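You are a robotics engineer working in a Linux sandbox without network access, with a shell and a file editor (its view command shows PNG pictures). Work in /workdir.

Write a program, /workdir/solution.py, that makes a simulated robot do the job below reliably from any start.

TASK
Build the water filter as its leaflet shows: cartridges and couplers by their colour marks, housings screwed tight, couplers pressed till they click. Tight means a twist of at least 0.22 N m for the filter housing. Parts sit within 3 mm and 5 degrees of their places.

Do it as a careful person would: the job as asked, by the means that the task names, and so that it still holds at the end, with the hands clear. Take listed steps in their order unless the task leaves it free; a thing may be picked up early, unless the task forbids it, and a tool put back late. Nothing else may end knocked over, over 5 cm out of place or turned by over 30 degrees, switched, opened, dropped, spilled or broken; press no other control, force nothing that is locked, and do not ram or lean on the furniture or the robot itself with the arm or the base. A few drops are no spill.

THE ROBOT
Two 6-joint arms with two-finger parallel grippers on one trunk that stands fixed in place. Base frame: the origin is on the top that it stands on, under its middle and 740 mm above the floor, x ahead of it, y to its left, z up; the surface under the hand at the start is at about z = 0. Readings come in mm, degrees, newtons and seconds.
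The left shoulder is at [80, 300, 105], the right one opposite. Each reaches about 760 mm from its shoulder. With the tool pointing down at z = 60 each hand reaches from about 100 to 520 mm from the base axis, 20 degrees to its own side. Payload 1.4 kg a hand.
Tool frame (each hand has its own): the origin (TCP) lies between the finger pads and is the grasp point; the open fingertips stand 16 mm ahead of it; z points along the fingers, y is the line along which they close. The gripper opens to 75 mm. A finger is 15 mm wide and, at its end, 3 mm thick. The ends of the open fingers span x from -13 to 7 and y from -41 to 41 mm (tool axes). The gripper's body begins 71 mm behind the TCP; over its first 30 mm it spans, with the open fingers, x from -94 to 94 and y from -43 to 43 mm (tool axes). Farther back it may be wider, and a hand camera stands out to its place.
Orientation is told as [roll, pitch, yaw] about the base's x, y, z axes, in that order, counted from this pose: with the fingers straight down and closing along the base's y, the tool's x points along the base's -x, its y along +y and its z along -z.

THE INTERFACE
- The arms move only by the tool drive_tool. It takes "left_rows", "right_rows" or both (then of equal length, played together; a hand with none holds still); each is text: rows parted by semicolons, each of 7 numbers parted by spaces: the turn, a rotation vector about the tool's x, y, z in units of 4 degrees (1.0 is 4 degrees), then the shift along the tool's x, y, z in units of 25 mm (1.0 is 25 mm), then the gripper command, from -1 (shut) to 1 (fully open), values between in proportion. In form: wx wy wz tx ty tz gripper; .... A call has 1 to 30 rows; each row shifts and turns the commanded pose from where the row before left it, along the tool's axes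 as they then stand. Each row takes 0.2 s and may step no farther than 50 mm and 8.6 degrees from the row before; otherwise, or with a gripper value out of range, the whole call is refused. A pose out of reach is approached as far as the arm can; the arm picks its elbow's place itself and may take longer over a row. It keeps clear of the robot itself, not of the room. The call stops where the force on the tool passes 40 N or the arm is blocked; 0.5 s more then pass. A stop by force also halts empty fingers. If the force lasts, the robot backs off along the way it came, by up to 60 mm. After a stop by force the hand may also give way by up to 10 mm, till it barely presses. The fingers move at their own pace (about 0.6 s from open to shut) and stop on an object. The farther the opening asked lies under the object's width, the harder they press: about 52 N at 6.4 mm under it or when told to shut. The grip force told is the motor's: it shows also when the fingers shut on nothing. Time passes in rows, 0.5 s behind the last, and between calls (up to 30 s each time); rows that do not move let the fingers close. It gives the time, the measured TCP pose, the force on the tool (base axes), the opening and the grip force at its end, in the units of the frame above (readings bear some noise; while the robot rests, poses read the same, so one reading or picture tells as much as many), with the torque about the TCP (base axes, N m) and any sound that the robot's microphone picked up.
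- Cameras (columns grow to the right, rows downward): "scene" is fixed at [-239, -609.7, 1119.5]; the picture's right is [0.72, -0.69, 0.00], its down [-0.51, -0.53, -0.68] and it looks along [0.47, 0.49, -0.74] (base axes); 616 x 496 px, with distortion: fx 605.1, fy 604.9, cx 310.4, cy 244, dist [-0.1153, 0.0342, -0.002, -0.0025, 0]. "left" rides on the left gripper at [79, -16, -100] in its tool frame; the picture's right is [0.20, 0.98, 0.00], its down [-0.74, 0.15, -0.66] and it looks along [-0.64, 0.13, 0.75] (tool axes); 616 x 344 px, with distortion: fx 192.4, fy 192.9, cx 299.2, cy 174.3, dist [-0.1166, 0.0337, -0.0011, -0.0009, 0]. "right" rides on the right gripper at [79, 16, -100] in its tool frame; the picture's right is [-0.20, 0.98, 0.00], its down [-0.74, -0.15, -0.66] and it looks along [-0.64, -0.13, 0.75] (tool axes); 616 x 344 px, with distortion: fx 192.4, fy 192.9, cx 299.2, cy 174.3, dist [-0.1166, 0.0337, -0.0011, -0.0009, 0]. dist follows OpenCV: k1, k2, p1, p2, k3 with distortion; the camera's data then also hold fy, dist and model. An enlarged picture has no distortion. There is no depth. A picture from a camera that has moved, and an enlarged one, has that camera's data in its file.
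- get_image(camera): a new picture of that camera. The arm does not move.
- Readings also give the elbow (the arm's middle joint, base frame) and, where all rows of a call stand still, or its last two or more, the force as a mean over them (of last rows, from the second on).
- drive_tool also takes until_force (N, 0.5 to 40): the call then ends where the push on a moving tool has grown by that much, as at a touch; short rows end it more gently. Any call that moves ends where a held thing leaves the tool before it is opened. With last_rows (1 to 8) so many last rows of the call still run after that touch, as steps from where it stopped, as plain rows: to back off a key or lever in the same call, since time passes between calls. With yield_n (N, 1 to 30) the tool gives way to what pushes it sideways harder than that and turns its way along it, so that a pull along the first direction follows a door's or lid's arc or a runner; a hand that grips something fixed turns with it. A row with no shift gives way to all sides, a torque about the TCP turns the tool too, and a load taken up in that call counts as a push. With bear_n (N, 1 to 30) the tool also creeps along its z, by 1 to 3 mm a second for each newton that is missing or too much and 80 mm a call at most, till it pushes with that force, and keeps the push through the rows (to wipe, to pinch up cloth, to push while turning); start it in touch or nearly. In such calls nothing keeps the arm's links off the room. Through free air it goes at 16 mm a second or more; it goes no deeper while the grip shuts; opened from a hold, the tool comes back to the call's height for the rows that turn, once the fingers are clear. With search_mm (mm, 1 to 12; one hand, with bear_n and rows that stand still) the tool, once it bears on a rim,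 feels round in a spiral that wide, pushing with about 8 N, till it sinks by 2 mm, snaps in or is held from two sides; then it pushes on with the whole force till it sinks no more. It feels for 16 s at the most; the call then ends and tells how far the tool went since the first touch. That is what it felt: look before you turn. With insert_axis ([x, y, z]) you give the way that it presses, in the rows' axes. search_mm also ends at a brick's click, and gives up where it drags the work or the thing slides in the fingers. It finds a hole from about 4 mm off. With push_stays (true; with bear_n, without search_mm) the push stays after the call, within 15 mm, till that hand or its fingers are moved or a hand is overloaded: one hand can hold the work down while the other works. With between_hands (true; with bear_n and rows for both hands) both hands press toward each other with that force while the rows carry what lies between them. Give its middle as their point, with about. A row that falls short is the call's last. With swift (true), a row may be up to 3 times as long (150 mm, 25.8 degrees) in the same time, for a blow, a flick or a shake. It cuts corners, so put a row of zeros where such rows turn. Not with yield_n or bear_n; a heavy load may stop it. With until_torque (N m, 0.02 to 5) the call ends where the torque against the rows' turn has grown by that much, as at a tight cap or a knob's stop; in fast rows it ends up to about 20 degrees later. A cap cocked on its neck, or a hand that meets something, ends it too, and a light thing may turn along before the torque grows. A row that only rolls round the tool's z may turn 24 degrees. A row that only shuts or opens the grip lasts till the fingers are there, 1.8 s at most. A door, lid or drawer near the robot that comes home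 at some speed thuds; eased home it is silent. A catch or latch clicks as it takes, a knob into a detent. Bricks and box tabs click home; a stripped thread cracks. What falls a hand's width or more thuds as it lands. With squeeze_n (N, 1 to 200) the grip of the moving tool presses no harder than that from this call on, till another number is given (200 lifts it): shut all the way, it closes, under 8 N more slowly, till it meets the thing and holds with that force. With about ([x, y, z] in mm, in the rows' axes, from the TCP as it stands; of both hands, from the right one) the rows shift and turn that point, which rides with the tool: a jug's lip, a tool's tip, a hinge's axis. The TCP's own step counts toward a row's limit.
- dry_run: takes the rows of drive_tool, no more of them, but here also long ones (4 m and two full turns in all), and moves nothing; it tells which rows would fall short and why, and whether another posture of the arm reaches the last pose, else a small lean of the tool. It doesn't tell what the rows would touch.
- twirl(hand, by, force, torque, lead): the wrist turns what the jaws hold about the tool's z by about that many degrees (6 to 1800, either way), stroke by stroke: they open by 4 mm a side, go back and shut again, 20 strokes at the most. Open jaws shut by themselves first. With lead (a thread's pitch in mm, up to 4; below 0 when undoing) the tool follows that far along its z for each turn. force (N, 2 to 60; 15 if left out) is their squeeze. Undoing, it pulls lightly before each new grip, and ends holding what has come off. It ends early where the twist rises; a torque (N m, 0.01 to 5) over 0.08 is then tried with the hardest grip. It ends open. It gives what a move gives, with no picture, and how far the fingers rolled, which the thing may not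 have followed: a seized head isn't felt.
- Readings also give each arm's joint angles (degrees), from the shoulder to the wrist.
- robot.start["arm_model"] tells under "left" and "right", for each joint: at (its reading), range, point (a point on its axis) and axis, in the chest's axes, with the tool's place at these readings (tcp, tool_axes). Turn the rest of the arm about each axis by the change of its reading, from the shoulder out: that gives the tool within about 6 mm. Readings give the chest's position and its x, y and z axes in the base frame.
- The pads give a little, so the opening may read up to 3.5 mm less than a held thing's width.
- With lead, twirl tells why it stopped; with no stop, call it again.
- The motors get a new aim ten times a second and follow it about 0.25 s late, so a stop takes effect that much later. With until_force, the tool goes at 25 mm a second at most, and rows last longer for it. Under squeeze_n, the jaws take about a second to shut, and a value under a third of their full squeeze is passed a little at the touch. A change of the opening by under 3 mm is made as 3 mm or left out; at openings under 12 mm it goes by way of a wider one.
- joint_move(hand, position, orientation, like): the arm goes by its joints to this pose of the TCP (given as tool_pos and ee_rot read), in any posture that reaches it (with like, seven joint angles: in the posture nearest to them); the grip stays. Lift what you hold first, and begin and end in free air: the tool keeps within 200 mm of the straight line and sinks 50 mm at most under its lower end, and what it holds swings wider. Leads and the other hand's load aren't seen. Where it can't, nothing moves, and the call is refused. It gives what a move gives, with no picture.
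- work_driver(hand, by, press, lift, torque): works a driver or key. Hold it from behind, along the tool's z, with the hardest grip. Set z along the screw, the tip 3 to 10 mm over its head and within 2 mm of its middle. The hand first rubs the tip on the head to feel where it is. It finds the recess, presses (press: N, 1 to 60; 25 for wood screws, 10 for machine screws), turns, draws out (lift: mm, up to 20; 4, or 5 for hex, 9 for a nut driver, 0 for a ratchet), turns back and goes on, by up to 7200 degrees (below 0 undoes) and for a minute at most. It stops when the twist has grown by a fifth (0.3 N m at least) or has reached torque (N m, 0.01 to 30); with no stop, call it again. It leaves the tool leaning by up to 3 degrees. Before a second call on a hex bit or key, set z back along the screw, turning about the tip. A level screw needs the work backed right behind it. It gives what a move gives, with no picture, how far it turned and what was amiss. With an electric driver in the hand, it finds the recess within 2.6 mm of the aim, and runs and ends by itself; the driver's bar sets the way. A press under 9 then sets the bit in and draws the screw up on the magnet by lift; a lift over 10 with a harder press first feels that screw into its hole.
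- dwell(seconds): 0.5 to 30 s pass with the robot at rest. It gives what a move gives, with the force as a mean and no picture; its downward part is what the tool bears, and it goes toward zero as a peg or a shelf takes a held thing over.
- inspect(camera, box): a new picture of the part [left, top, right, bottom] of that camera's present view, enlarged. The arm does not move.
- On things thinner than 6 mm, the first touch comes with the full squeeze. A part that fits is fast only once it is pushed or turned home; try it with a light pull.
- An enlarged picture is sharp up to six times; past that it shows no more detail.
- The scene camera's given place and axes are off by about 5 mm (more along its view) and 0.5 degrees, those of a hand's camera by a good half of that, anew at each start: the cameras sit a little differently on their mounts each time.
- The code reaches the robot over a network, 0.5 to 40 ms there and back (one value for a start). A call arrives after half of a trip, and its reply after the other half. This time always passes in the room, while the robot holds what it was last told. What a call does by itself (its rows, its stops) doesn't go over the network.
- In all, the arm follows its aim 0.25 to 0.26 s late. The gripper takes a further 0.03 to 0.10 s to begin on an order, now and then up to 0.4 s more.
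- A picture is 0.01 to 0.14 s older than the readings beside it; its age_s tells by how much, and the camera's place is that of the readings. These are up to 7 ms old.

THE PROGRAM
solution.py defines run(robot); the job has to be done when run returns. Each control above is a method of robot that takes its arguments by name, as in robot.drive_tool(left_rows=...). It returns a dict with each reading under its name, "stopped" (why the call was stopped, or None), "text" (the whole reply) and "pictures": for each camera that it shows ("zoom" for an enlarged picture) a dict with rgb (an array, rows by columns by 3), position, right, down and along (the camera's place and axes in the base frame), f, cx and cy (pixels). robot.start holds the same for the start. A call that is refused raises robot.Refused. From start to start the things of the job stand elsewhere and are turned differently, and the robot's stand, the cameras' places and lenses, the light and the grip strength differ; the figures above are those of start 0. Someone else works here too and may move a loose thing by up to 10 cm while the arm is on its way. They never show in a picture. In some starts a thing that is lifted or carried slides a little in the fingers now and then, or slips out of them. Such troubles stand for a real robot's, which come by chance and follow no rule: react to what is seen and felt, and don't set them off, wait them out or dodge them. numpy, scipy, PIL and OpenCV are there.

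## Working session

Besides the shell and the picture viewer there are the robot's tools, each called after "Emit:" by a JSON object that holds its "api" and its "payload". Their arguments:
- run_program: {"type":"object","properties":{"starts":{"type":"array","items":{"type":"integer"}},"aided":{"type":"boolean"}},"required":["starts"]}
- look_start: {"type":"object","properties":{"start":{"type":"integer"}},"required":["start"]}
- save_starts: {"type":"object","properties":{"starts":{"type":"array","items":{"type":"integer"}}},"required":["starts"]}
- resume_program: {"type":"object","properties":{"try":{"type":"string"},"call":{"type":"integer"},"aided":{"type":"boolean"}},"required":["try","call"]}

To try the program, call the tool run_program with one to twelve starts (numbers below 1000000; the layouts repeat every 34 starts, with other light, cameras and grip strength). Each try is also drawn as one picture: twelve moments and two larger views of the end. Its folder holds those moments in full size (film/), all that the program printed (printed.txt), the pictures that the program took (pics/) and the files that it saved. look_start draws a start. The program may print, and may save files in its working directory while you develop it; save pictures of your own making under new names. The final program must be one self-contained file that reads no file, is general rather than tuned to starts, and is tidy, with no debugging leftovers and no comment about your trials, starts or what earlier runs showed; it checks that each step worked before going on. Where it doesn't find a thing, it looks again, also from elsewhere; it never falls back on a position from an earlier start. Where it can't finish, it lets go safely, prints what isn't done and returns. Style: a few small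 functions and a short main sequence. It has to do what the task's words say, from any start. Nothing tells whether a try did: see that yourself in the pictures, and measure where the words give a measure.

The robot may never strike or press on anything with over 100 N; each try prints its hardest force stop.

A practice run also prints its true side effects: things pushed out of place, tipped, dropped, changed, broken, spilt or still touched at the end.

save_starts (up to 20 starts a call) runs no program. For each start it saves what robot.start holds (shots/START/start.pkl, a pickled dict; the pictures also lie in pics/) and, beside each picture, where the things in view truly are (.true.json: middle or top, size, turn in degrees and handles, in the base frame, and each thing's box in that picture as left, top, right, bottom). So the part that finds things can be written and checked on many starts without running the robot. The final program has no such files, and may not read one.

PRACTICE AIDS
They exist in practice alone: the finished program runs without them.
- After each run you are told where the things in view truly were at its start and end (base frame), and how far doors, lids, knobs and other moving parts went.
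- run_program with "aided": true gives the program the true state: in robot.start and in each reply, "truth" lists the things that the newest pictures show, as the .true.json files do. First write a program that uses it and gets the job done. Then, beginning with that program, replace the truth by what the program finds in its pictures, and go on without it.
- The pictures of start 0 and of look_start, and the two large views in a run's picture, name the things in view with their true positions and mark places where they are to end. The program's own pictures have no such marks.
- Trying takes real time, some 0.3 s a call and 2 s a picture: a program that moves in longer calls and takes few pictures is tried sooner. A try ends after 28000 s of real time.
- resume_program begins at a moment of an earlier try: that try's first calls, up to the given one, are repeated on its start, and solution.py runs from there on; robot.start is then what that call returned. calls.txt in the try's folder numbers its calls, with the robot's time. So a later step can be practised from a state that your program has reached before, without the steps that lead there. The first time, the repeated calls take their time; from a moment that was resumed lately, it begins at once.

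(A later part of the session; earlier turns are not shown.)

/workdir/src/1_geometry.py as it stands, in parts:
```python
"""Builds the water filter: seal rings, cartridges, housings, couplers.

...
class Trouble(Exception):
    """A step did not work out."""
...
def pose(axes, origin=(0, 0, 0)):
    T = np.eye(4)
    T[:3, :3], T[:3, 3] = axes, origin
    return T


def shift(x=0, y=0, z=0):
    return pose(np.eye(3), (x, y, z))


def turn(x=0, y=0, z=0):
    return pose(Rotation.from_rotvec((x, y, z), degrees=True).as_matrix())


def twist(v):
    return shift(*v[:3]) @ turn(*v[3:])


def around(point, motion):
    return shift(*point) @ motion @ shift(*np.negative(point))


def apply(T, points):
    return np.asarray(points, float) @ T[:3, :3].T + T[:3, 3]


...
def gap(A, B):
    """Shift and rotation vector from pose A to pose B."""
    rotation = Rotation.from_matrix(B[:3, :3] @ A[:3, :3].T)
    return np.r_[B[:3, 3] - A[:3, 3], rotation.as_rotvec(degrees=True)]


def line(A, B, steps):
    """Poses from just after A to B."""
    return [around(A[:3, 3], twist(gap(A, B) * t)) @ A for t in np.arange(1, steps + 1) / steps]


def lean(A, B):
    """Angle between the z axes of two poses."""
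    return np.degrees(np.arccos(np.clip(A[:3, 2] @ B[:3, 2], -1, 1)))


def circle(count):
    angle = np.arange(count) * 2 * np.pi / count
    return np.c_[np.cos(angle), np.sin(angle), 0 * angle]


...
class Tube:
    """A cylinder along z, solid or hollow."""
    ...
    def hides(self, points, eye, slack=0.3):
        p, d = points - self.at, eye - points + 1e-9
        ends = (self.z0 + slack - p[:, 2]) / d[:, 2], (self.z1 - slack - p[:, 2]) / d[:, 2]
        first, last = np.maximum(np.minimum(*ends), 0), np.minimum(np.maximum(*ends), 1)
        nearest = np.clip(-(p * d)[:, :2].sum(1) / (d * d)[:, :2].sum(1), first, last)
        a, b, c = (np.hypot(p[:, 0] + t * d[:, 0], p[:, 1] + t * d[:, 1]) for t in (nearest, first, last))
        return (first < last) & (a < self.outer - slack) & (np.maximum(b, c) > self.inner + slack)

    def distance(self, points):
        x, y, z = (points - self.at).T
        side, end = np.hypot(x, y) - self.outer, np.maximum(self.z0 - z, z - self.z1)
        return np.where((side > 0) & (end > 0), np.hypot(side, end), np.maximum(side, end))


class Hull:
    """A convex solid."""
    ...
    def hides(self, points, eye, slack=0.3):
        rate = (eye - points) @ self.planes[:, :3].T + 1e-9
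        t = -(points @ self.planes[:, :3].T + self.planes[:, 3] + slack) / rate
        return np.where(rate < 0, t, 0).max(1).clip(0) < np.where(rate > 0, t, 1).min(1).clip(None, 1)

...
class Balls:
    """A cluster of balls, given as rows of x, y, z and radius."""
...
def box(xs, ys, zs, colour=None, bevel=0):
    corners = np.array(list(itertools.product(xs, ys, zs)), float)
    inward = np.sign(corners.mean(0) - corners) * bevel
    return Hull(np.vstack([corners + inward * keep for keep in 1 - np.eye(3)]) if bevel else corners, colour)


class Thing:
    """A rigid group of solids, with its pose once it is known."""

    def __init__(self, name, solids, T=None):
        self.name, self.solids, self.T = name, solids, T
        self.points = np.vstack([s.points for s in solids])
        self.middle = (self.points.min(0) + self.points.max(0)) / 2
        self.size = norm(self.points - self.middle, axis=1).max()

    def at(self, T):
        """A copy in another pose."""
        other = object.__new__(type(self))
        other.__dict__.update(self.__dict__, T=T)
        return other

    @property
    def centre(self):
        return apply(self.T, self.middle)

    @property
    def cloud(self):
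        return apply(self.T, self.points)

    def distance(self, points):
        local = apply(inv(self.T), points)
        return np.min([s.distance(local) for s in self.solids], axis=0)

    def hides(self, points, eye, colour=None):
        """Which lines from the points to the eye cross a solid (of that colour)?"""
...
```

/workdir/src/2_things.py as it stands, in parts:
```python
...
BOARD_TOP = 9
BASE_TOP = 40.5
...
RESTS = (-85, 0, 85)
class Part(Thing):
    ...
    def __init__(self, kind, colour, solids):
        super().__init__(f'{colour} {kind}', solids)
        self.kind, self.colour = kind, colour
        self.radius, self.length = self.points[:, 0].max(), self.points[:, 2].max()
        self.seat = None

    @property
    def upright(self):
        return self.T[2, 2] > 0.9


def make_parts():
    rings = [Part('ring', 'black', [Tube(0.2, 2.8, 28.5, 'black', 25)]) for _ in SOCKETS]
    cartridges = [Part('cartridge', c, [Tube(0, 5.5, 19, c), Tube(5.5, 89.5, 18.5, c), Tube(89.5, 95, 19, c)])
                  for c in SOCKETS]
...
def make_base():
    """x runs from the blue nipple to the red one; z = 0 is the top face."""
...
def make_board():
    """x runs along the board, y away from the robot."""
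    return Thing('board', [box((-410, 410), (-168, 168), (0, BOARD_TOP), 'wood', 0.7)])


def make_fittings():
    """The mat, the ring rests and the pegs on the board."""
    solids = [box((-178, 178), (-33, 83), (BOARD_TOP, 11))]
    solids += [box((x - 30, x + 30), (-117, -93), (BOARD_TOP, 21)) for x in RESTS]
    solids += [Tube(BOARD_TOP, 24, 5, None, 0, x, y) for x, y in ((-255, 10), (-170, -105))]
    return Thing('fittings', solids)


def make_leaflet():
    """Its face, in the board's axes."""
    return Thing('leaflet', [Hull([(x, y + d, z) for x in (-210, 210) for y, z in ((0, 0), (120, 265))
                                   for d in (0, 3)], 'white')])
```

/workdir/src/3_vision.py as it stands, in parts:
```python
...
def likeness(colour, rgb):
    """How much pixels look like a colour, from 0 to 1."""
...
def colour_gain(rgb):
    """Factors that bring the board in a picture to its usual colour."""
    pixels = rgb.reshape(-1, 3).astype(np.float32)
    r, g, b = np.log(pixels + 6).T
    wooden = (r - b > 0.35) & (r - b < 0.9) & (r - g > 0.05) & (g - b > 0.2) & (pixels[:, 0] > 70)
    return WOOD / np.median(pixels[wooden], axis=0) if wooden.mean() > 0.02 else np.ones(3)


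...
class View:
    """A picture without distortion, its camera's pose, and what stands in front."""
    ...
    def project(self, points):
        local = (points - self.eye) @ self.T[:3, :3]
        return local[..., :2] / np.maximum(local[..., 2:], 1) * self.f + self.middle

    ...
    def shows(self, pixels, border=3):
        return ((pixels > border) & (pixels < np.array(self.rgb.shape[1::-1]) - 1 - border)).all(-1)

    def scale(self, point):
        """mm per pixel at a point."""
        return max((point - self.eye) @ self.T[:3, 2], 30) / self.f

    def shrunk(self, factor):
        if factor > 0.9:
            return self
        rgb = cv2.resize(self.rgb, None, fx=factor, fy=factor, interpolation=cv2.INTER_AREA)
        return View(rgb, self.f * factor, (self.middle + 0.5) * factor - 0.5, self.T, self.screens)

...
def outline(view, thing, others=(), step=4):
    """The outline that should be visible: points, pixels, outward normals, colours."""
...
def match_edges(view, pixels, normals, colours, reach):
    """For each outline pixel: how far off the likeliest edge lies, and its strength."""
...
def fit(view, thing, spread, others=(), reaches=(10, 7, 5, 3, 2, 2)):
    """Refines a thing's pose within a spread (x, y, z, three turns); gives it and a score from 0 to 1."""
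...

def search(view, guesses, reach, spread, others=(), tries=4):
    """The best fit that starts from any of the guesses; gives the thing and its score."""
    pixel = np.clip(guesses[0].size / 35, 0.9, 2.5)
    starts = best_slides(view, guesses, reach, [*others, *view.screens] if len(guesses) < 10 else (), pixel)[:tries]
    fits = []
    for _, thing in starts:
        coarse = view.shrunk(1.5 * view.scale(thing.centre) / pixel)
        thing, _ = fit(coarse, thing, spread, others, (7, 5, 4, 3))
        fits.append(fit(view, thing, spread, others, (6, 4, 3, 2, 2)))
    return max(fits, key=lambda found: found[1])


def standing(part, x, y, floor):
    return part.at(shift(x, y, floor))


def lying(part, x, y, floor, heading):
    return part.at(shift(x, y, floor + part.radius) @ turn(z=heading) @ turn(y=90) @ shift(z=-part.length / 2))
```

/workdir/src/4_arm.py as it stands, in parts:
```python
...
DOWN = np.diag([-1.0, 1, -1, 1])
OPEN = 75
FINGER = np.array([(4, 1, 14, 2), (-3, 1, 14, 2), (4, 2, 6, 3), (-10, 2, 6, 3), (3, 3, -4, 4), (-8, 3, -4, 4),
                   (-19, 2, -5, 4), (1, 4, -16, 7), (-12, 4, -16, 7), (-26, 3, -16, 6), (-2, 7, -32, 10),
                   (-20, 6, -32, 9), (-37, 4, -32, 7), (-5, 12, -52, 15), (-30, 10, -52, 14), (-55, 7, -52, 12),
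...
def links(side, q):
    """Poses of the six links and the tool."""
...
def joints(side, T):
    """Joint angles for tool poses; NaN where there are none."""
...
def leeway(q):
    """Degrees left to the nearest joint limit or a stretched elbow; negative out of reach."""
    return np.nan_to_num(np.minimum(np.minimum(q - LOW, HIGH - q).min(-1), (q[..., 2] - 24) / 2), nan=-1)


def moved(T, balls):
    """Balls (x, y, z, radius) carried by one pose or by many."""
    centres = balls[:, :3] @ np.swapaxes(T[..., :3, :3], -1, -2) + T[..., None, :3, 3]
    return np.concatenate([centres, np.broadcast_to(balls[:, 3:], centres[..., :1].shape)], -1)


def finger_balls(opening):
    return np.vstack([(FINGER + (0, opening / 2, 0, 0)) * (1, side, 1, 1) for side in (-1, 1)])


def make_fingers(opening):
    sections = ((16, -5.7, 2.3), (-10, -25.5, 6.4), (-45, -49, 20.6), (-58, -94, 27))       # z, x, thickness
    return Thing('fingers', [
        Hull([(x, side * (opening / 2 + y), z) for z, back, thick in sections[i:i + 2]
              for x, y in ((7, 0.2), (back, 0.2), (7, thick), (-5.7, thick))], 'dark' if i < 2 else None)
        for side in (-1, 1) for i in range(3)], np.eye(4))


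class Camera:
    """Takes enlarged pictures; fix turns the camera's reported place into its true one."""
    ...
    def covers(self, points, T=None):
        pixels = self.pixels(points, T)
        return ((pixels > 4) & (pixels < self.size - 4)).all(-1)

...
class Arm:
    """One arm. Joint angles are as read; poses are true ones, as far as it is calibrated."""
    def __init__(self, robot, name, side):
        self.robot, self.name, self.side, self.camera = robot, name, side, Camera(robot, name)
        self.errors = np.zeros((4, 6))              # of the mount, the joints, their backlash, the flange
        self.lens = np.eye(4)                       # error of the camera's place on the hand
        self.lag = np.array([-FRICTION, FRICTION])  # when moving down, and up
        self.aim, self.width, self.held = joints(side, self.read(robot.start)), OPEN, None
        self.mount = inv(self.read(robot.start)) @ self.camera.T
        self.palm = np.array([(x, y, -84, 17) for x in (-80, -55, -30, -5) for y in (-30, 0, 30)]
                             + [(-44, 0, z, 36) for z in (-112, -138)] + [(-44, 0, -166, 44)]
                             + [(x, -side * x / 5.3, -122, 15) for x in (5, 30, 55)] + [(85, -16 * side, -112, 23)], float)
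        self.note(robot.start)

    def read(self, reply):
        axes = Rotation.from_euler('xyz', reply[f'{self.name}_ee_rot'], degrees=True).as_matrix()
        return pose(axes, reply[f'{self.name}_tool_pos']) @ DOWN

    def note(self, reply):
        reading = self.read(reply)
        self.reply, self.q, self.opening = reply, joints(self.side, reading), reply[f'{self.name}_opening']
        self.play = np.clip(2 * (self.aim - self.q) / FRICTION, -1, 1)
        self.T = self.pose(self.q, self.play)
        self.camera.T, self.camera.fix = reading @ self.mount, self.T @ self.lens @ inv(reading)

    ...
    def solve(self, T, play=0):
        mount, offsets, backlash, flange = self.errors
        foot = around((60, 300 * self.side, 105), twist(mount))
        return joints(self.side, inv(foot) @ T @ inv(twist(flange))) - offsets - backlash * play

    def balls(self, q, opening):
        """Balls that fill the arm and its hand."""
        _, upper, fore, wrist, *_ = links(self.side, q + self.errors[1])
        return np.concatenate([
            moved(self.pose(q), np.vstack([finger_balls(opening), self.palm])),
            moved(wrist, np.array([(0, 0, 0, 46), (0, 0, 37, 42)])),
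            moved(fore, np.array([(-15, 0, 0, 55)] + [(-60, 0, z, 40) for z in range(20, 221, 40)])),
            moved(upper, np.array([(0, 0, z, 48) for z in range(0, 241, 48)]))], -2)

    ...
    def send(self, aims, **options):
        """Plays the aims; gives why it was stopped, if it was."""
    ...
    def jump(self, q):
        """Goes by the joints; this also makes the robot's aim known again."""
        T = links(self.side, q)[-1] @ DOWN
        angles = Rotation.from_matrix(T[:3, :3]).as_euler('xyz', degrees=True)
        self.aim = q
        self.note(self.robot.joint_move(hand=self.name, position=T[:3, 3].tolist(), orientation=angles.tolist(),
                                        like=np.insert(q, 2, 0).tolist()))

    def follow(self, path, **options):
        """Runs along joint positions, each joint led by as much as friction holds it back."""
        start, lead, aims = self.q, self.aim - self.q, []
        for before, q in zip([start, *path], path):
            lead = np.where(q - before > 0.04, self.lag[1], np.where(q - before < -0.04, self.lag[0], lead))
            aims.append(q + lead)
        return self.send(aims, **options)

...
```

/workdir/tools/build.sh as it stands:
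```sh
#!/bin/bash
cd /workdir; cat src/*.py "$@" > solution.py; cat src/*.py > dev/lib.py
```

View /workdir/pics/a.jpg

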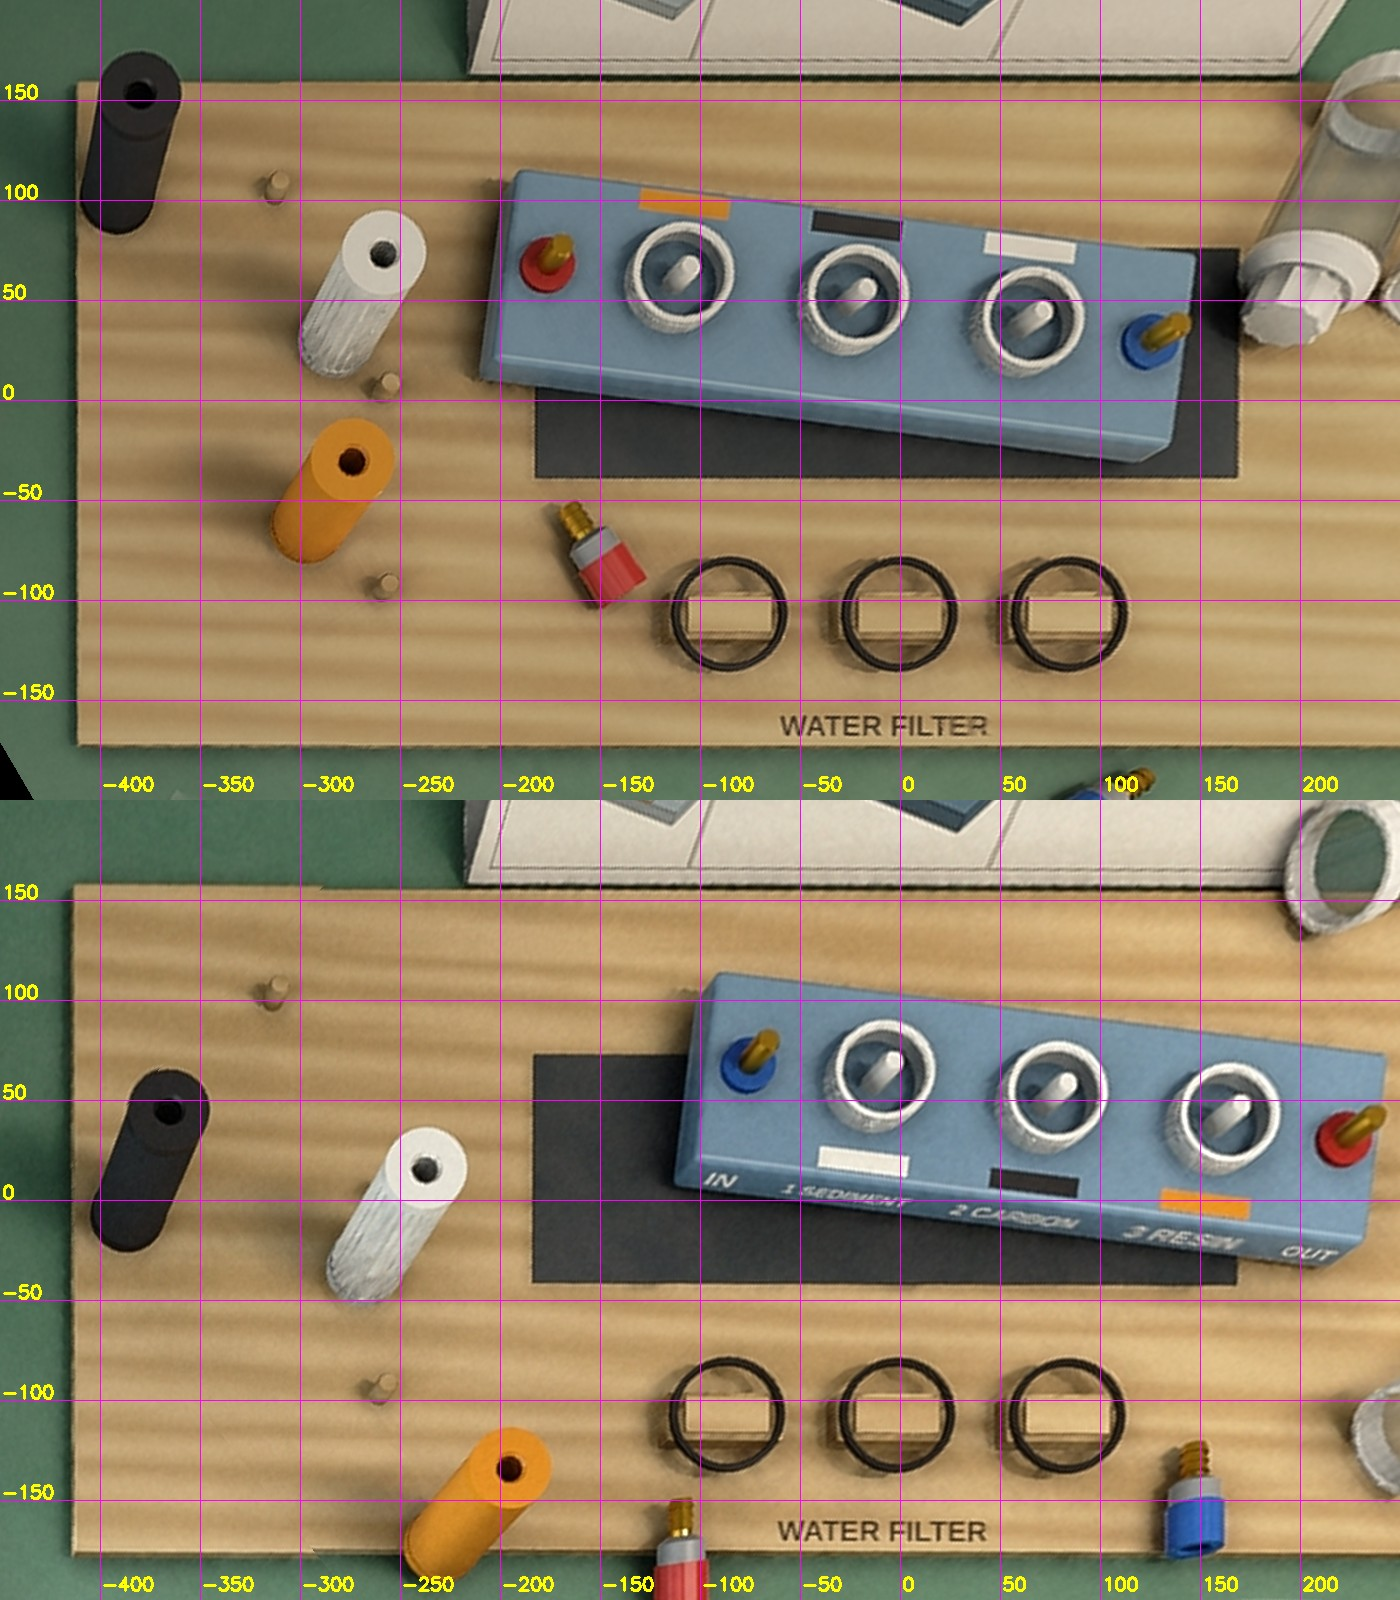

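```bash
cd /workdir; python3 - <<'E'
s=open('src/2_things.py').read()
a=s.index('def make_fittings'); 
s=s[:a]+'''def make_fittings():
    """The mat, the ring rests and the pegs, in the board's axes."""
    solids = [box((-176, 176), (-32, 82), (BOARD_TOP, 11))]
    solids += [box((x - 32, x + 32), (-117, -93), (BOARD_TOP, 21)) for x in RESTS]
    solids += [Tube(BOARD_TOP, 24, 5.5, None, 0, x, y) for x, y in ((-255, 10), (-255, -90), (-310, 110))]
    return Thing('fittings', solids)


def make_leaflet():
    """It stands like a tent; its front edge lies along x."""
    return Thing('leaflet', [Hull([(x, y, z) for x in (-210, 210) for y, z in ((0, 0), (96, 265), (193, 0))], 'white')])


def make_stand():
    """The robot's trunk and the feet of its arms."""
    return Thing('stand', [Tube(0, 130, 62), Tube(130, 700, 60, None, 0, -35, 0)]
                 + [Tube(0, 140, 60, None, 0, 60, y) for y in (-300, 300)], np.eye(4))


'''
open('src/2_things.py','w').write(s)
s=open('src/3_vision.py').read()
s=s.replace('''    def shrunk(self''','''    def within(self, T):
        """The same view, told in the axes of a pose."""
        return View(self.rgb, self.f, self.middle, inv(T) @ self.T, [s.at(inv(T) @ s.T) for s in self.screens])

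    def shrunk(self''')
s=s.replace('''def search(view, guesses, reach, spread, others=(), tries=4):''','''def search(view, guesses, reach, others=(), tries=4):''')
s=s.replace('''        coarse = view.shrunk(1.5 * view.scale(thing.centre) / pixel)
''','''        coarse, spread = view.shrunk(1.5 * view.scale(thing.centre) / pixel), thing.spread
''')
open('src/3_vision.py','w').write(s)
s=open('src/1_geometry.py').read()
s=s.replace('''    def __init__(self, name, solids, T=None):
        self.name, self''','''    spread = (30, 30, 15, 2, 2, 6)      # how far a fit may shift and turn it

    def __init__(self, name, solids, T=None):
        self.name, self''')
open('src/1_geometry.py','w').write(s)
s=open('src/2_things.py').read()
s=s.replace('''        return self.T[2, 2] > 0.9
''','''        return self.T[2, 2] > 0.9

    @property
    def spread(self):
        return (30, 30, 3, 0.5, 0.5, 1) if self.upright else (30, 30, 3, 4, 4, 15)
''')
open('src/2_things.py','w').write(s)
E
cat > src/5_bench.py <<'E'
# --------------------------------------------------------------- the bench

SURE = 0.36                                     # the least score of a fit that is believed
PARKS = np.array([(swing, *bend, 90, 0) for swing in (-20, -70, 30) for bend in ((-50, 50, 0), (-20, 30, 10))], float)
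GROUND = np.mgrid[70:660:10, -650:750:10, 20:21].reshape(3, -1).T.astype(float)


class Bench:
    """What is known of the things on the table, and how the arms get about among them."""

    def __init__(self, robot):
        self.robot, self.scene, self.random = robot, Camera(robot, 'scene'), np.random.default_rng(0)
        self.arms = [Arm(robot, 'left', 1), Arm(robot, 'right', -1)]
        self.base, self.board, self.fittings = make_base(), make_board(), make_fittings()
        self.leaflet, self.stand, self.parts = make_leaflet(), make_stand(), make_parts()

    def things(self, *but):
        """All that has a known place on the table."""
        held = [arm.held for arm in self.arms]
        return [t for t in (self.base, self.board, self.fittings, self.leaflet, self.stand, *self.parts)
                if t.T is not None and t not in but and t not in held]

    def floor(self, point):
        return BOARD_TOP if self.board.distance(np.array([[*point[:2], 4]]))[0] < 0 else 0

    def clearance(self, arm, balls, *but, limit=40):
        """The least gap, up to a limit, between each set of balls and its surroundings."""
        centres, radii = balls[..., :3].reshape(-1, 3), balls[..., 3].ravel()
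        gaps = np.minimum(centres[:, 2] - radii, limit)
        near = np.tile(np.arange(balls.shape[-2]) < balls.shape[-2] - UPPER_ARM, len(radii) // balls.shape[-2])
        for thing in [*self.things(*but), *(other.body for other in self.arms if other is not arm)]:
            low, high = thing.bounds
            outside = np.maximum(low - centres, centres - high).max(1)
            close = np.flatnonzero((outside - radii < gaps) & (near | (thing is not self.stand)))
            gaps[close] = np.minimum(gaps[close], thing.distance(centres[close]) - radii[close])
        return gaps.reshape(balls.shape[:-1]).min(-1)

    def travel(self, arm, goal):
        """Takes an arm to joint angles on a way that keeps clear of everything."""
        ends = self.clearance(arm, arm.balls(np.array([arm.q, goal]), arm.width, True))
        t = np.linspace(0, 1, 28)
        wanted = np.minimum(28, np.minimum(ends[0] + 150 * t, ends[1] + 150 * (1 - t)))
        curve = np.array([(1 - t) ** 3, 3 * t * (1 - t) ** 2, 3 * t * t * (1 - t), t ** 3]).T
        knots, best = np.linspace(arm.q, goal, 4)[None], (np.inf, None)
        for scatter in (0, 12, 20, 20, 10, 30, 10, 5):
            if scatter:
                knots = np.repeat(best[1][None], 40, 0)
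                knots[:, 1:3] += scatter * (self.random.normal(size=(40, 2, 6)) - (0, 0.3, 0.2, 0, 0, 0))
            paths = curve @ knots
            lack = np.maximum(wanted - self.clearance(arm, arm.balls(paths, arm.width, True)), 0).max(1)
            lack += 1000 * (leeway(paths).min(1) < min(3, leeway(arm.q), leeway(goal)) - 0.01)
            costs = lack + 0.02 * norm(np.diff(paths, axis=1), axis=2).sum(1)
            if costs.min() < best[0]:
                best = costs.min(), knots[costs.argmin()], lack[costs.argmin()]
            if best[2] < 3:
                break
        if best[2] > 16:
            raise Trouble(f'no free way for the {arm.name} arm')
        arm.sweep(curve @ best[1])

    def park(self, arm, watch=GROUND[::7]):
        """Folds an arm up and back, where it hides the least from the scene camera."""
        eye = self.scene.T[:3, 3]
        hidden = [Balls(arm.balls(q, OPEN)).hides(watch, eye).sum() for q in PARKS]
        goal = PARKS[np.argmin(hidden)]
        if norm(goal - arm.q) > 10:
            self.travel(arm, goal)

    def look(self, points, margin, arm=None):
        """A view from a hand's camera, or from the scene camera."""
        if arm:
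            return arm.look(points, margin)
        return self.scene.look(points, margin, [other.body for other in self.arms])

    def find_board(self):
        """Finds the board, and levels the scene camera by it."""
        guess = self.board.at(shift(355, 40) @ turn(z=-90))
        view = self.look(guess.cloud, 70)
        board, score = search(view, [guess.at(guess.T @ turn(z=a)) for a in (-3, 0, 3)], 170)
        if score < 0.2:
            raise Trouble('the board is not in sight')
        self.scene.gain = self.scene.gain * colour_gain(view.rgb)
        self.board.T = self.fittings.T = shift(*board.T[:2, 3]) @ turn(z=heading(board.T))
        self.scene.fix = self.board.T @ inv(board.T) @ self.scene.fix
        guess = self.leaflet.at(self.board.T @ shift(10, 185))
        self.leaflet.T = search(view.within(board.T @ inv(self.board.T)), [guess], 60)[0].T

    def find_base(self):
        middle = self.board.T @ shift(0, 35, BASE_TOP)
        guesses = [self.base.at(middle @ turn(z=a + end)) for a in range(-32, 33, 4) for end in (0, 180)]
        base, _ = search(self.look(guesses[16].cloud, 120), guesses, 150, self.things(self.base))
        base, score = search(self.look(base.cloud, 15), [base], 15, self.things(self.base))
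        if score < SURE:
            raise Trouble('the filter base is not in sight')
        self.base.T = base.T

    def guesses(self, part, point):
        """The ways in which a part can rest around a point."""
        x, y, floor = point[0], point[1], self.floor(point)
        if part.kind == 'ring':
            return [standing(part, x, y, z) for z in (floor, 21)]
        turns = range(0, 180 if part.kind == 'cartridge' else 360, 15)
        return [standing(part, x, y, floor)] + [lying(part, x, y, floor, angle) for angle in turns]

    def hints(self, view, part):
        """Places where a view has the part's colour without a known reason."""
        blur = 6 / view.scale(self.board.centre)
        like, pixels = cv2.GaussianBlur(likeness(part.colour, view.rgb), (0, 0), blur), view.project(GROUND)
        values = cv2.remap(like, np.float32(pixels)[None], None, cv2.INTER_LINEAR)[0] * view.shows(pixels)
        for thing in [*self.things(part, self.board), *view.screens]:
            some = np.flatnonzero(values > 0.08)
            values[some] *= ~thing.hides(GROUND[some] + (GROUND[some] - view.eye) / 50, view.eye)
        for _ in range(8):
            if values.max() > 0.08:
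                yield (point := GROUND[values.argmax()])
                values[norm(GROUND - point, axis=1) < 55] = 0

    def overlaps(self, thing, part):
        return any(other.distance(thing.centre[None])[0] < 0.5 * part.radius and other.kind != 'ring'
                   or norm(other.centre - thing.centre) < 20 for other in self.parts
                   if other is not part and other.T is not None and other.colour == part.colour)

    def confirm(self, part, guess, arm=None, reach=15):
        """Looks closely for a part near a guess; notes its pose if it is there."""
        view, others = self.look(guess.cloud, reach + 5, arm), self.things(part)
        found, score = search(view, [guess], reach, others)
        if score < SURE + 0.1 and part.kind != 'ring':
            found, score = max((found, score), search(view, self.guesses(part, found.centre), reach + 15, others),
                               key=lambda fitted: fitted[1])
        if score > SURE and not self.overlaps(found, part):
            part.T = found.T
            return True

    def seek(self, view, part, arm=None):
        """Looks for a part all over a view."""
        others = self.things(part)
        fits = [search(view, self.guesses(part, point), part.length / 2 + 30, others, 3) for point in self.hints(view, part)]
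        fits = sorted((f for f in fits if f[1] > SURE / 2 and not self.overlaps(f[0], part)), key=lambda f: -f[1])
        return any(self.confirm(part, found, arm) for found, _ in fits[:2])

    def missing(self):
        return [part for part in self.parts if part.T is None]

    def survey(self):
        """Finds the parts whose places are not known, with the scene camera."""
        for y in (-330, 330, 0):
            if self.missing():
                view = self.look(np.array([(x, self.board.centre[1] + y, 40) for x in (330, 400)]), 250)
                for part in self.missing():
                    self.seek(view, part)

    def calibrate(self, arm):
        """Learns an arm's errors from its views of the base, and where its fingers are."""
        q = self.random.uniform((-10, -25, 45, -20, 45, -100), (75, 45, 130, 84, 135, 100), (6000, 6))
        eyes = arm.pose(q) @ arm.mount
        good = arm.camera.covers(self.base.cloud[::9], eyes).all(-1) & (leeway(q) > 8)
        good &= norm(eyes[:, :3, 3] - self.base.centre, axis=1) < 430
        good &= moved(inv(eyes), np.r_[self.base.centre, 0][None])[:, 0, 1] < -40       # clear of the fingers
        q = q[good][:600]
        q = q[(arm.balls(q, OPEN)[:, :-UPPER_ARM] @ (0, 0, 1, -1)).min(1) > 175]
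        q = q[self.clearance(arm, arm.balls(q, OPEN), limit=50) >= 50]
        chosen, samples, fingers = [q[norm(q[:, 4:] - (90, 0), axis=1).argmin()]], [], []
        for _ in range(13):
            self.travel(arm, chosen[-1])
            view = arm.look(self.base.cloud, 15 if len(samples) > 2 else 50)
            guesses = [self.base.at(self.base.T @ turn(z=a)) for a in ((0,) if len(samples) > 2 else (-5, 0, 5))]
            base, score = search(view, guesses, 25 if len(samples) > 2 else 80, self.things(self.base, self.board, self.fittings))
            if score > SURE:
                samples.append((arm.q, arm.play, inv(arm.T @ arm.lens) @ base.T))
                arm.adjust(samples, self.base.T)
            if len(fingers) < 3:
                fingers.append(arm.finger_offset())
            if len(samples) == 9:
                break
            chosen.append(q[cdist(q, chosen).min(1).argmax()])
        arm.lens = shift(*-np.median(fingers, axis=0))
        if len(samples) < 6 or arm.adjust(samples, self.base.T) > 3:
            raise Trouble(f'the {arm.name} arm could not be calibrated')


E
python3 - <<'E'
s=open('/workdir/src/1_geometry.py').read()
s=s.replace('''def circle(count)''','''def heading(T):
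    return np.degrees(np.arctan2(T[1, 0], T[0, 0]))


def circle(count)''')
s=s.replace('''    def distance(self, points):
        local = apply(inv(self.T), points)''','''    @property
    def bounds(self):
        return self.cloud.min(0) - 1, self.cloud.max(0) + 1

    def distance(self, points):
        local = apply(inv(self.T), points)''')
open('/workdir/src/1_geometry.py','w').write(s)
s=open('/workdir/src/3_vision.py').read()
s=s.replace("floor, heading):","floor, angle):").replace("turn(z=heading)","turn(z=angle)")
open('/workdir/src/3_vision.py','w').write(s)
s=open('/workdir/src/4_arm.py').read()
s=s.replace("OPEN = 75\n","OPEN = 75\nUPPER_ARM = 6                                             # how many balls fill it\n")
s=s.replace('''    def balls(self, q, opening):
        """Balls that fill the arm and its hand."""
        _, upper, fore, wrist, *_ = links(self.side, q + self.errors[1])
        return np.concatenate([
            moved(self.pose(q), np.vstack([finger_balls(opening), self.palm])),''','''    def adjust(self, samples, seen):
        """Fits the errors to views (joints, play, pose from the hand) of a known pose; gives the misfit."""
        usual = np.array([(12, 12, 6, 1.5, 1.5, 2), [3] * 6, [0.3] * 6, (5, 5, 5, 2, 2, 2)])

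        def misfit(x):
            gaps = [gap(self.pose(q, play, x.reshape(4, 6) * usual) @ self.lens @ T, seen) for q, play, T in samples]
            return np.r_[np.ravel(gaps * np.array([1, 1, 1, 4, 4, 4])), x]

        result = least_squares(misfit, (self.errors / usual).ravel(), loss='soft_l1', f_scale=2)
        self.errors = result.x.reshape(4, 6) * usual
        self.note(self.reply)
        return np.median(norm(result.fun[:-24].reshape(-1, 6)[:, :3], axis=1))

    def finger_offset(self):
        """Where the hand's camera sees the fingers, from where they should be."""
        fingers = make_fingers(self.opening)
        view = self.camera.look(apply(self.T, fingers.points[fingers.points[:, 2] > -20]), 14).within(self.T)
        view.screens = []
        return fit(view, fingers, (3, 3, 3, 0.1, 0.1, 0.1), (), (28, 20, 14, 10, 7, 5, 3, 3))[0].T[:3, 3]

    def balls(self, q, opening, loaded=False):
        """Balls that fill the arm and its hand, and with loaded what that holds."""
        _, upper, fore, wrist, *_ = links(self.side, q + self.errors[1])
        load = [moved(self.hold, self.held.balls)] if loaded and self.held else []
        return np.concatenate([
            moved(self.pose(q), np.vstack([finger_balls(opening), self.palm, *load])),''')
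s=s.replace('''        self.aim, self.width, self.held = joints(side, self.read(robot.start)), OPEN, None
''','''        self.aim, self.width = joints(side, self.read(robot.start)), OPEN
        self.held, self.hold = None, None           # a part, and its pose in the tool's axes
''')
a=s.index('    def follow(')
s=s[:a]+'''    def rise(self):
        """Lifts the hand from where it starts to above the things."""
        goal = around(self.T[:3, 3], turn(y=-22)) @ self.T
        self.send(self.solve(np.array(line(self.T, shift(z=120) @ goal, 8))))
        self.jump(self.aim)

    def follow(self, path, **options):
        """Runs along joint angles, each joint led by as much as friction holds it back."""
        reached, lead, aims = self.q, self.aim - self.q, []
        for q in path:
            moving = abs(q - reached) > 0.05
            lead = np.where(moving, np.where(q > reached, self.lag[1], self.lag[0]), lead)
            reached = np.where(moving, q, reached)
            aims.append(reached + lead)
        return self.send(aims, **options)

    def sweep(self, path):
        """A quick move through free air."""
        poses = self.pose(path)
        steps = np.array([gap(a, b) for a, b in zip(poses, poses[1:])])
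        clock = np.r_[0, np.cumsum(np.maximum(norm(steps[:, :3], axis=1) / 32, norm(steps[:, 3:], axis=1) / 6))]
        times = clock[-1] * np.sin(np.linspace(0, np.pi / 2, int(clock[-1] * 1.3) + 4)[1:]) ** 1.5
        self.check(self.follow(np.array([np.interp(times, clock, angles) for angles in path.T]).T))

    def glide(self, T, step=12, **options):
        """A straight move that slows down at its end; gives why it was stopped."""
        way = gap(self.T, T)
        count = int(max(norm(way[:3]), 4 * norm(way[3:])) / step * 1.4) + 3
        poses = [around(self.T[:3, 3], twist(way * t)) @ self.T for t in np.sin(np.linspace(0, np.pi / 2, count + 1)[1:])]
        path = self.solve(np.array(poses), np.sign(self.solve(T) - self.q))
        if leeway(path).min() < 0:
            raise Trouble(f'out of reach of the {self.name} arm')
        return self.follow(path, **options)

    def check(self, stopped):
        if stopped:
            raise Trouble(f'the {self.name} arm was stopped: {stopped}')

    def grip(self, width, squeeze=200):
        self.width = width
        self.send([self.aim] * 3, squeeze_n=squeeze)


'''
open('/workdir/src/4_arm.py','w').write(s)
s=open('/workdir/src/2_things.py').read()
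s=s.replace('''        self.seat = None
''','''        self.balls = np.array([(*s.outer * 0.8 * way[:2], z, s.outer * 0.25 + 1) for s in solids for way in circle(8)
                               for z in np.linspace(s.z0, s.z1, int((s.z1 - s.z0) / 25) + 2)[:-1]]
                              + [(0, 0, self.length - 3, 8)])
        self.seat = None
''')
open('/workdir/src/2_things.py','w').write(s)
E
cat > dev/hook.py <<'E'


# ------------------------------------------------------------ dev only
import pickle, time, traceback, os
np.set_printoptions(precision=2, suppress=True, linewidth=170)
_n = [0]
def draw(view, things, others=(), txt=''):
    im = np.ascontiguousarray(np.clip(view.rgb, 0, 255).astype('u1'))
    for t in things:
        p, u, n, c = outline(view, t, [*others, *view.screens])
        if len(u) == 0: continue
        d, w = match_edges(view, u, n, c, 2)
        for a, b, e in zip(u, w, d): cv2.circle(im, (int(a[0] + .5), int(a[1] + .5)), 1, (0, 255, 0) if b > .3 and abs(e) < 1.5 else (255, 0, 255), -1)
    _n[0] += 1
    cv2.putText(im, f'{_n[0]} {txt}', (4, 20), 0, .6, (255, 255, 0), 2)
    cv2.imwrite(f'f{_n[0]:03d}.jpg', im[..., ::-1])
_search = search
def search(view, guesses, reach, others=(), tries=4):
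    t, s = _search(view, guesses, reach, others, tries)
    if tries != 3:
        draw(view, [t], others, f'{t.name} {s:.2f}')
        print(f'  f{_n[0]} {t.name} n{len(guesses)} s{s:.2f} at', t.centre.round(1), 'moved', (t.centre - guesses[0].centre).round(1), 'lean %.1f' % lean(t.T, np.eye(4)))
    return t, s
E
cat > dev/t1.py <<'E'
def run(robot):
    b = Bench(robot)
    try:
        for arm in b.arms: arm.rise()
        for arm in b.arms: b.park(arm)
        b.find_board(); b.find_base()
        for p, x in zip(b.parts, RESTS): b.confirm(p, p.at(b.board.T @ shift(x, -105, 21)))
        b.survey(); print('missing', [p.name for p in b.missing()], time.process_time())
        for arm in b.arms:
            b.calibrate(arm); print(arm.errors, arm.lens[:3, 3], time.process_time(), arm.reply['clock']); b.park(arm)
    except Exception: traceback.print_exc(file=sys.stdout)
import sys
E
tools/build.sh dev/hook.py dev/t1.py; python3 -c "import solution"
```

```text
(no output)
```

Emit:
{"api": "run_program", "payload": {"starts": [3,21,27]}}

```text
start 3: the program ran to its end; ended at 61 s after 35 calls; force stops 0; side effects: none; picture: runs/013_start3/film.png
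truly, at the start (base frame, mm): filter base middle [404.0, 10.0, 38.0], turned -90.0 degrees; seal ring middle [274.0, 95.0, 23.0], turned -90.0 degrees; sediment cartridge middle [359.0, 323.0, 57.0], turned -74.0 degrees; seal ring middle [274.0, 10.0, 23.0], turned -90.0 degrees; carbon cartridge middle [469.0, 375.0, 57.0], turned 55.0 degrees; seal ring middle [274.0, -75.0, 23.0], turned -90.0 degrees; resin cartridge middle [177.0, 208.0, 48.0], turned -174.0 degrees; filter housing middle [462.0, -257.0, 38.0], turned 85.0 degrees; filter housing middle [372.0, -357.0, 38.0], turned 68.0 degrees; filter housing middle [292.0, -197.0, 38.0], turned -14.0 degrees; inlet coupler middle [194.0, -185.0, 14.0], turned -113.0 degrees; outlet coupler middle [192.0, 143.0, 14.0], turned 170.0 degrees; water filter board middle [379.0, 10.0, 12.0], turned -90.0 degrees; water filter leaflet middle [651.0, -26.0, 133.0], turned -90.0 degrees
truly, at the end (base frame, mm): filter base middle [404.0, 10.0, 38.0], turned -90.0 degrees; seal ring middle [274.0, 95.0, 23.0], turned -90.0 degrees; sediment cartridge middle [359.0, 323.0, 57.0], turned -74.0 degrees; seal ring middle [274.0, 10.0, 23.0], turned -90.0 degrees; carbon cartridge middle [469.0, 375.0, 57.0], turned 55.0 degrees; seal ring middle [274.0, -75.0, 23.0], turned -90.0 degrees; resin cartridge middle [177.0, 208.0, 48.0], turned -174.0 degrees; filter housing middle [462.0, -257.0, 38.0], turned 85.0 degrees; filter housing middle [372.0, -357.0, 38.0], turned 68.0 degrees; filter housing middle [292.0, -197.0, 38.0], turned -14.0 degrees; inlet coupler middle [194.0, -185.0, 14.0], turned -113.0 degrees; outlet coupler middle [192.0, 143.0, 14.0], turned 170.0 degrees
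artridge n13 s0.29 at [ 166.7 -597.8   19.8] moved [ 27.4 -23.1 -27.7] lean 91.4
  f11 black cartridge n1 s0.09 at [ 139.3 -570.3   19.5] moved [-0.3  4.4 -0.3] lean 91.7
  f12 black cartridge n13 s0.29 at [ 165.8 -598.1   19.2] moved [ 26.5 -27.8 -28.3] lean 87.3
  f13 orange cartridge n1 s0.29 at [ 138.2 -572.4   19.4] moved [-0.5 -0.2  0.6] lean 90.0
  f14 orange cartridge n13 s0.28 at [ 137.3 -572.6   18.9] moved [ -1.   -0.3 -28.6] lean 86.6
  f15 orange cartridge n1 s0.25 at [ 210.4 -573.    18.9] moved [-17.6  -0.8  -0.2] lean 91.5
  f16 orange cartridge n13 s0.25 at [ 234.8 -573.1   18.8] moved [ 24.4  -0.1 -28.7] lean 90.7
  f17 white housing n1 s0.75 at [ 365.3 -357.    35.5] moved [-0.1 -0.6 -0.9] lean 90.9
  f18 white housing n1 s0.70 at [ 454.4 -255.6   36.4] moved [-0.6 -0.2  0.3] lean 89.0
  f19 white housing n1 s0.71 at [ 283.  -195.3   37.7] moved [-1.2  0.2  1.6] lean 90.1
  f20 blue coupler n1 s0.69 at [ 185.3 -184.1    9.7] moved [-0.3 -0.6 -1.6] lean 84.5
  f21 black cartridge n1 s0.81 at [457.2 378.3  56.9] moved [-0.5 -0.5  0.7] lean 0.9
  f22 orange cartridge n1 s0.76 at [165.5 208.6  47.2] moved [-0.4 -0.1  0.1] lean 1.0
  f23 red coupler n1 s0.67 at [181.1 144.6  11.1] moved [-0.6 -0.2 -0.3] lean 84.3
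missing [] 23.769661624
  f24 base n3 s0.00 at [393.7  12.3  38.2] moved [0. 0. 0.] lean 0.6
Traceback (most recent call last):
  File "solution.py", line 943, in run
    b.calibrate(arm); print(arm.errors, arm.lens[:3, 3], time.process_time(), arm.reply['clock']); b.park(arm)
    ~~~~~~~~~~~^^^^^
  File "solution.py", line 894, in calibrate
    self.travel(arm, chosen[-1])
    ~~~~~~~~~~~^^^^^^^^^^^^^^^^^
  File "solution.py", line 789, in travel
    arm.sweep(curve @ best[1])
    ~~~~~~~~~^^^^^^^^^^^^^^^^^
  File "solution.py", line 710, in sweep
    self.check(self.follow(np.array([np.interp(times, clock, angles) for angles in path.T]).T))
               ~~~~~~~~~~~^^^^^^^^^^^^^^^^^^^^^^^^^^^^^^^^^^^^^^^^^^^^^^^^^^^^^^^^^^^^^^^^^^^^
  File "solution.py", line 702, in follow
    return self.send(aims, **options)
           ~~~~~~~~~^^^^^^^^^^^^^^^^^
  File "solution.py", line 674, in send
    reply = self.robot.drive_tool(**{f'{self.name}_rows': ';'.join(rows[i:i + 30])}, **options)
Refused: row 10 steps farther than a row can; nothing moved

start 21: the program ran to its end; ended at 49 s after 30 calls; force stops 0; side effects: none; picture: runs/013_start21/film.png
truly, at the start (base frame, mm): filter base middle [481.0, 121.0, 37.0], turned -89.0 degrees; seal ring middle [274.0, 145.0, 23.0], turned -90.0 degrees; sediment cartridge middle [389.0, 315.0, 57.0], turned -90.0 degrees; seal ring middle [274.0, 60.0, 23.0], turned -90.0 degrees; carbon cartridge middle [438.0, 423.0, 57.0], turned -89.0 degrees; seal ring middle [274.0, -25.0, 23.0], turned -90.0 degrees; resin cartridge middle [313.0, 214.0, 57.0], turned 35.0 degrees; filter housing middle [575.0, -217.0, 29.0], turned 5.0 degrees; filter housing middle [490.0, -299.0, 38.0], turned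 178.0 degrees; filter housing middle [288.0, -236.0, 38.0], turned 154.0 degrees; inlet coupler middle [257.0, -155.0, 21.0], turned -71.0 degrees; outlet coupler middle [184.0, 162.0, 13.0], turned -151.0 degrees; water filter board middle [379.0, 60.0, 12.0], turned -90.0 degrees; water filter leaflet middle [649.0, 60.0, 133.0], turned -90.0 degrees
truly, at the end (base frame, mm): filter base middle [481.0, 121.0, 37.0], turned -89.0 degrees; sediment cartridge middle [389.0, 315.0, 57.0], turned -90.0 degrees; seal ring middle [274.0, 60.0, 23.0], turned -90.0 degrees; carbon cartridge middle [438.0, 423.0, 57.0], turned -89.0 degrees; seal ring middle [274.0, -25.0, 23.0], turned -90.0 degrees; resin cartridge middle [313.0, 214.0, 57.0], turned 35.0 degrees; filter housing middle [575.0, -217.0, 29.0], turned 5.0 degrees; filter housing middle [490.0, -299.0, 38.0], turned 178.0 degrees; filter housing middle [288.0, -236.0, 38.0], turned 154.0 degrees; inlet coupler middle [257.0, -155.0, 21.0], turned -71.0 degrees
1.  -0. ] lean 0.0
  f10 white cartridge n1 s0.31 at [ 585.1 -239.9   27. ] moved [ 0.8 -0.3 -0.6] lean 103.5
  f11 white cartridge n13 s0.32 at [ 596.  -235.9   19.5] moved [ 10.9   4.1 -28. ] lean 95.7
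  f12 white cartridge n1 s0.30 at [ 590.7 -237.1   19.1] moved [ 0.1 -0.5  0.2] lean 102.2
  f13 white cartridge n13 s0.32 at [ 596.  -235.9   19.4] moved [  5.3   1.2 -28.1] lean 95.7
  f14 black cartridge n1 s0.30 at [ 566.7 -142.4   28.2] moved [-0.1 23.1  0.1] lean 87.4
  f15 black cartridge n13 s0.21 at [ 572.5 -131.    19.5] moved [  5.8  11.4 -28. ] lean 85.9
  f16 black cartridge n1 s0.39 at [ 401.3 -111.4   29.2] moved [-0.4 -0.3  0.3] lean 82.9
  f17 black cartridge n13 s0.39 at [ 401.6 -111.2   28.7] moved [  0.3   0.2 -27.8] lean 83.4
  f18 white housing n1 s0.73 at [ 295.2 -241.5   38. ] moved [-0.8 -0.8  1.3] lean 90.0
  f19 white housing n1 s0.73 at [ 579.9 -225.9   37.1] moved [ 0.4  0.2 -0.6] lean 89.4
  f20 white housing n1 s0.74 at [ 494.  -307.1   45. ] moved [-1.9 -1.1  2.7] lean 89.7
  f21 black ring n1 s0.19 at [357.  237.4  10.5] moved [ 0.1 -0.3  0. ] lean 0.1
  f22 white cartridge n1 s0.61 at [418.2 335.5  28.4] moved [-0.4 -0.7  0.2] lean 89.6
  f23 orange cartridge n1 s0.51 at [338.8 230.9  28. ] moved [0.5 0.5 0. ] lean 92.5
missing ['black ring', 'blue coupler', 'red coupler'] 27.464800984
Traceback (most recent call last):
  File "solution.py", line 943, in run
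    b.calibrate(arm); print(arm.errors, arm.lens[:3, 3], time.process_time(), arm.reply['clock']); b.park(arm)
    ~~~~~~~~~~~^^^^^
  File "solution.py", line 894, in calibrate
    self.travel(arm, chosen[-1])
    ~~~~~~~~~~~^^^^^^^^^^^^^^^^^
  File "solution.py", line 789, in travel
    arm.sweep(curve @ best[1])
    ~~~~~~~~~^^^^^^^^^^^^^^^^^
  File "solution.py", line 710, in sweep
    self.check(self.follow(np.array([np.interp(times, clock, angles) for angles in path.T]).T))
               ~~~~~~~~~~~^^^^^^^^^^^^^^^^^^^^^^^^^^^^^^^^^^^^^^^^^^^^^^^^^^^^^^^^^^^^^^^^^^^^
  File "solution.py", line 702, in follow
    return self.send(aims, **options)
           ~~~~~~~~~^^^^^^^^^^^^^^^^^
  File "solution.py", line 674, in send
    reply = self.robot.drive_tool(**{f'{self.name}_rows': ';'.join(rows[i:i + 30])}, **options)
Refused: row 1 steps farther than a row can; nothing moved

start 27: the program ran to its end; ended at 25 s after 11 calls; force stops 0; side effects: none; picture: runs/013_start27/film.png
truly, at the start (base frame, mm): filter base middle [417.0, 81.0, 38.0], turned 70.0 degrees; seal ring middle [262.0, 194.0, 23.0], turned -91.0 degrees; sediment cartridge middle [344.0, 362.0, 57.0], turned -149.0 degrees; seal ring middle [260.0, 109.0, 23.0], turned -91.0 degrees; carbon cartridge middle [459.0, 439.0, 57.0], turned -69.0 degrees; seal ring middle [258.0, 24.0, 23.0], turned -91.0 degrees; resin cartridge middle [271.0, 330.0, 57.0], turned 52.0 degrees; filter housing middle [470.0, -140.0, 74.0], turned -91.0 degrees; filter housing middle [455.0, -252.0, 38.0], turned -52.0 degrees; filter housing middle [300.0, -137.0, 74.0], turned -91.0 degrees; inlet coupler middle [193.0, -83.0, 22.0], turned 161.0 degrees; outlet coupler middle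 [217.0, 267.0, 22.0], turned -47.0 degrees; water filter board middle [365.0, 107.0, 12.0], turned -91.0 degrees; water filter leaflet middle [649.0, 110.0, 133.0], turned -90.0 degrees; new impeller middle [239.0, -670.0, 13.0], turned -90.0 degrees
truly, at the end (base frame, mm): filter base middle [417.0, 81.0, 38.0], turned 70.0 degrees; seal ring middle [262.0, 194.0, 23.0], turned -91.0 degrees; sediment cartridge middle [344.0, 362.0, 57.0], turned -149.0 degrees; seal ring middle [260.0, 109.0, 23.0], turned -91.0 degrees; carbon cartridge middle [459.0, 439.0, 57.0], turned -69.0 degrees; seal ring middle [258.0, 24.0, 23.0], turned -91.0 degrees; resin cartridge middle [271.0, 330.0, 57.0], turned 52.0 degrees; filter housing middle [470.0, -140.0, 74.0], turned -91.0 degrees; filter housing middle [455.0, -252.0, 38.0], turned -52.0 degrees; filter housing middle [300.0, -137.0, 74.0], turned -91.0 degrees; inlet coupler middle [193.0, -83.0, 22.0], turned 161.0 degrees; outlet coupler middle [217.0, 267.0, 22.0], turned -47.0 degrees
  f1 board n3 s0.73 at [383.8 106.3   5.5] moved [28.8 66.3  1. ] lean 0.8
  f2 leaflet n1 s0.35 at [694.7 118.7 113.5] moved [ 29.9  30.6 -19. ] lean 1.7
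  f3 base n34 s0.63 at [448.5  93.   22.5] moved [ 29.8 -12.2 -14.4] lean 2.6
  f4 base n1 s0.34 at [431.   83.7  37.2] moved [-17.6  -9.3  14.8] lean 2.1
Traceback (most recent call last):
  File "solution.py", line 939, in run
    b.find_board(); b.find_base()
                    ~~~~~~~~~~~^^
  File "solution.py", line 824, in find_base
    raise Trouble('the filter base is not in sight')
<run_path>.Trouble: the filter base is not in sight
```

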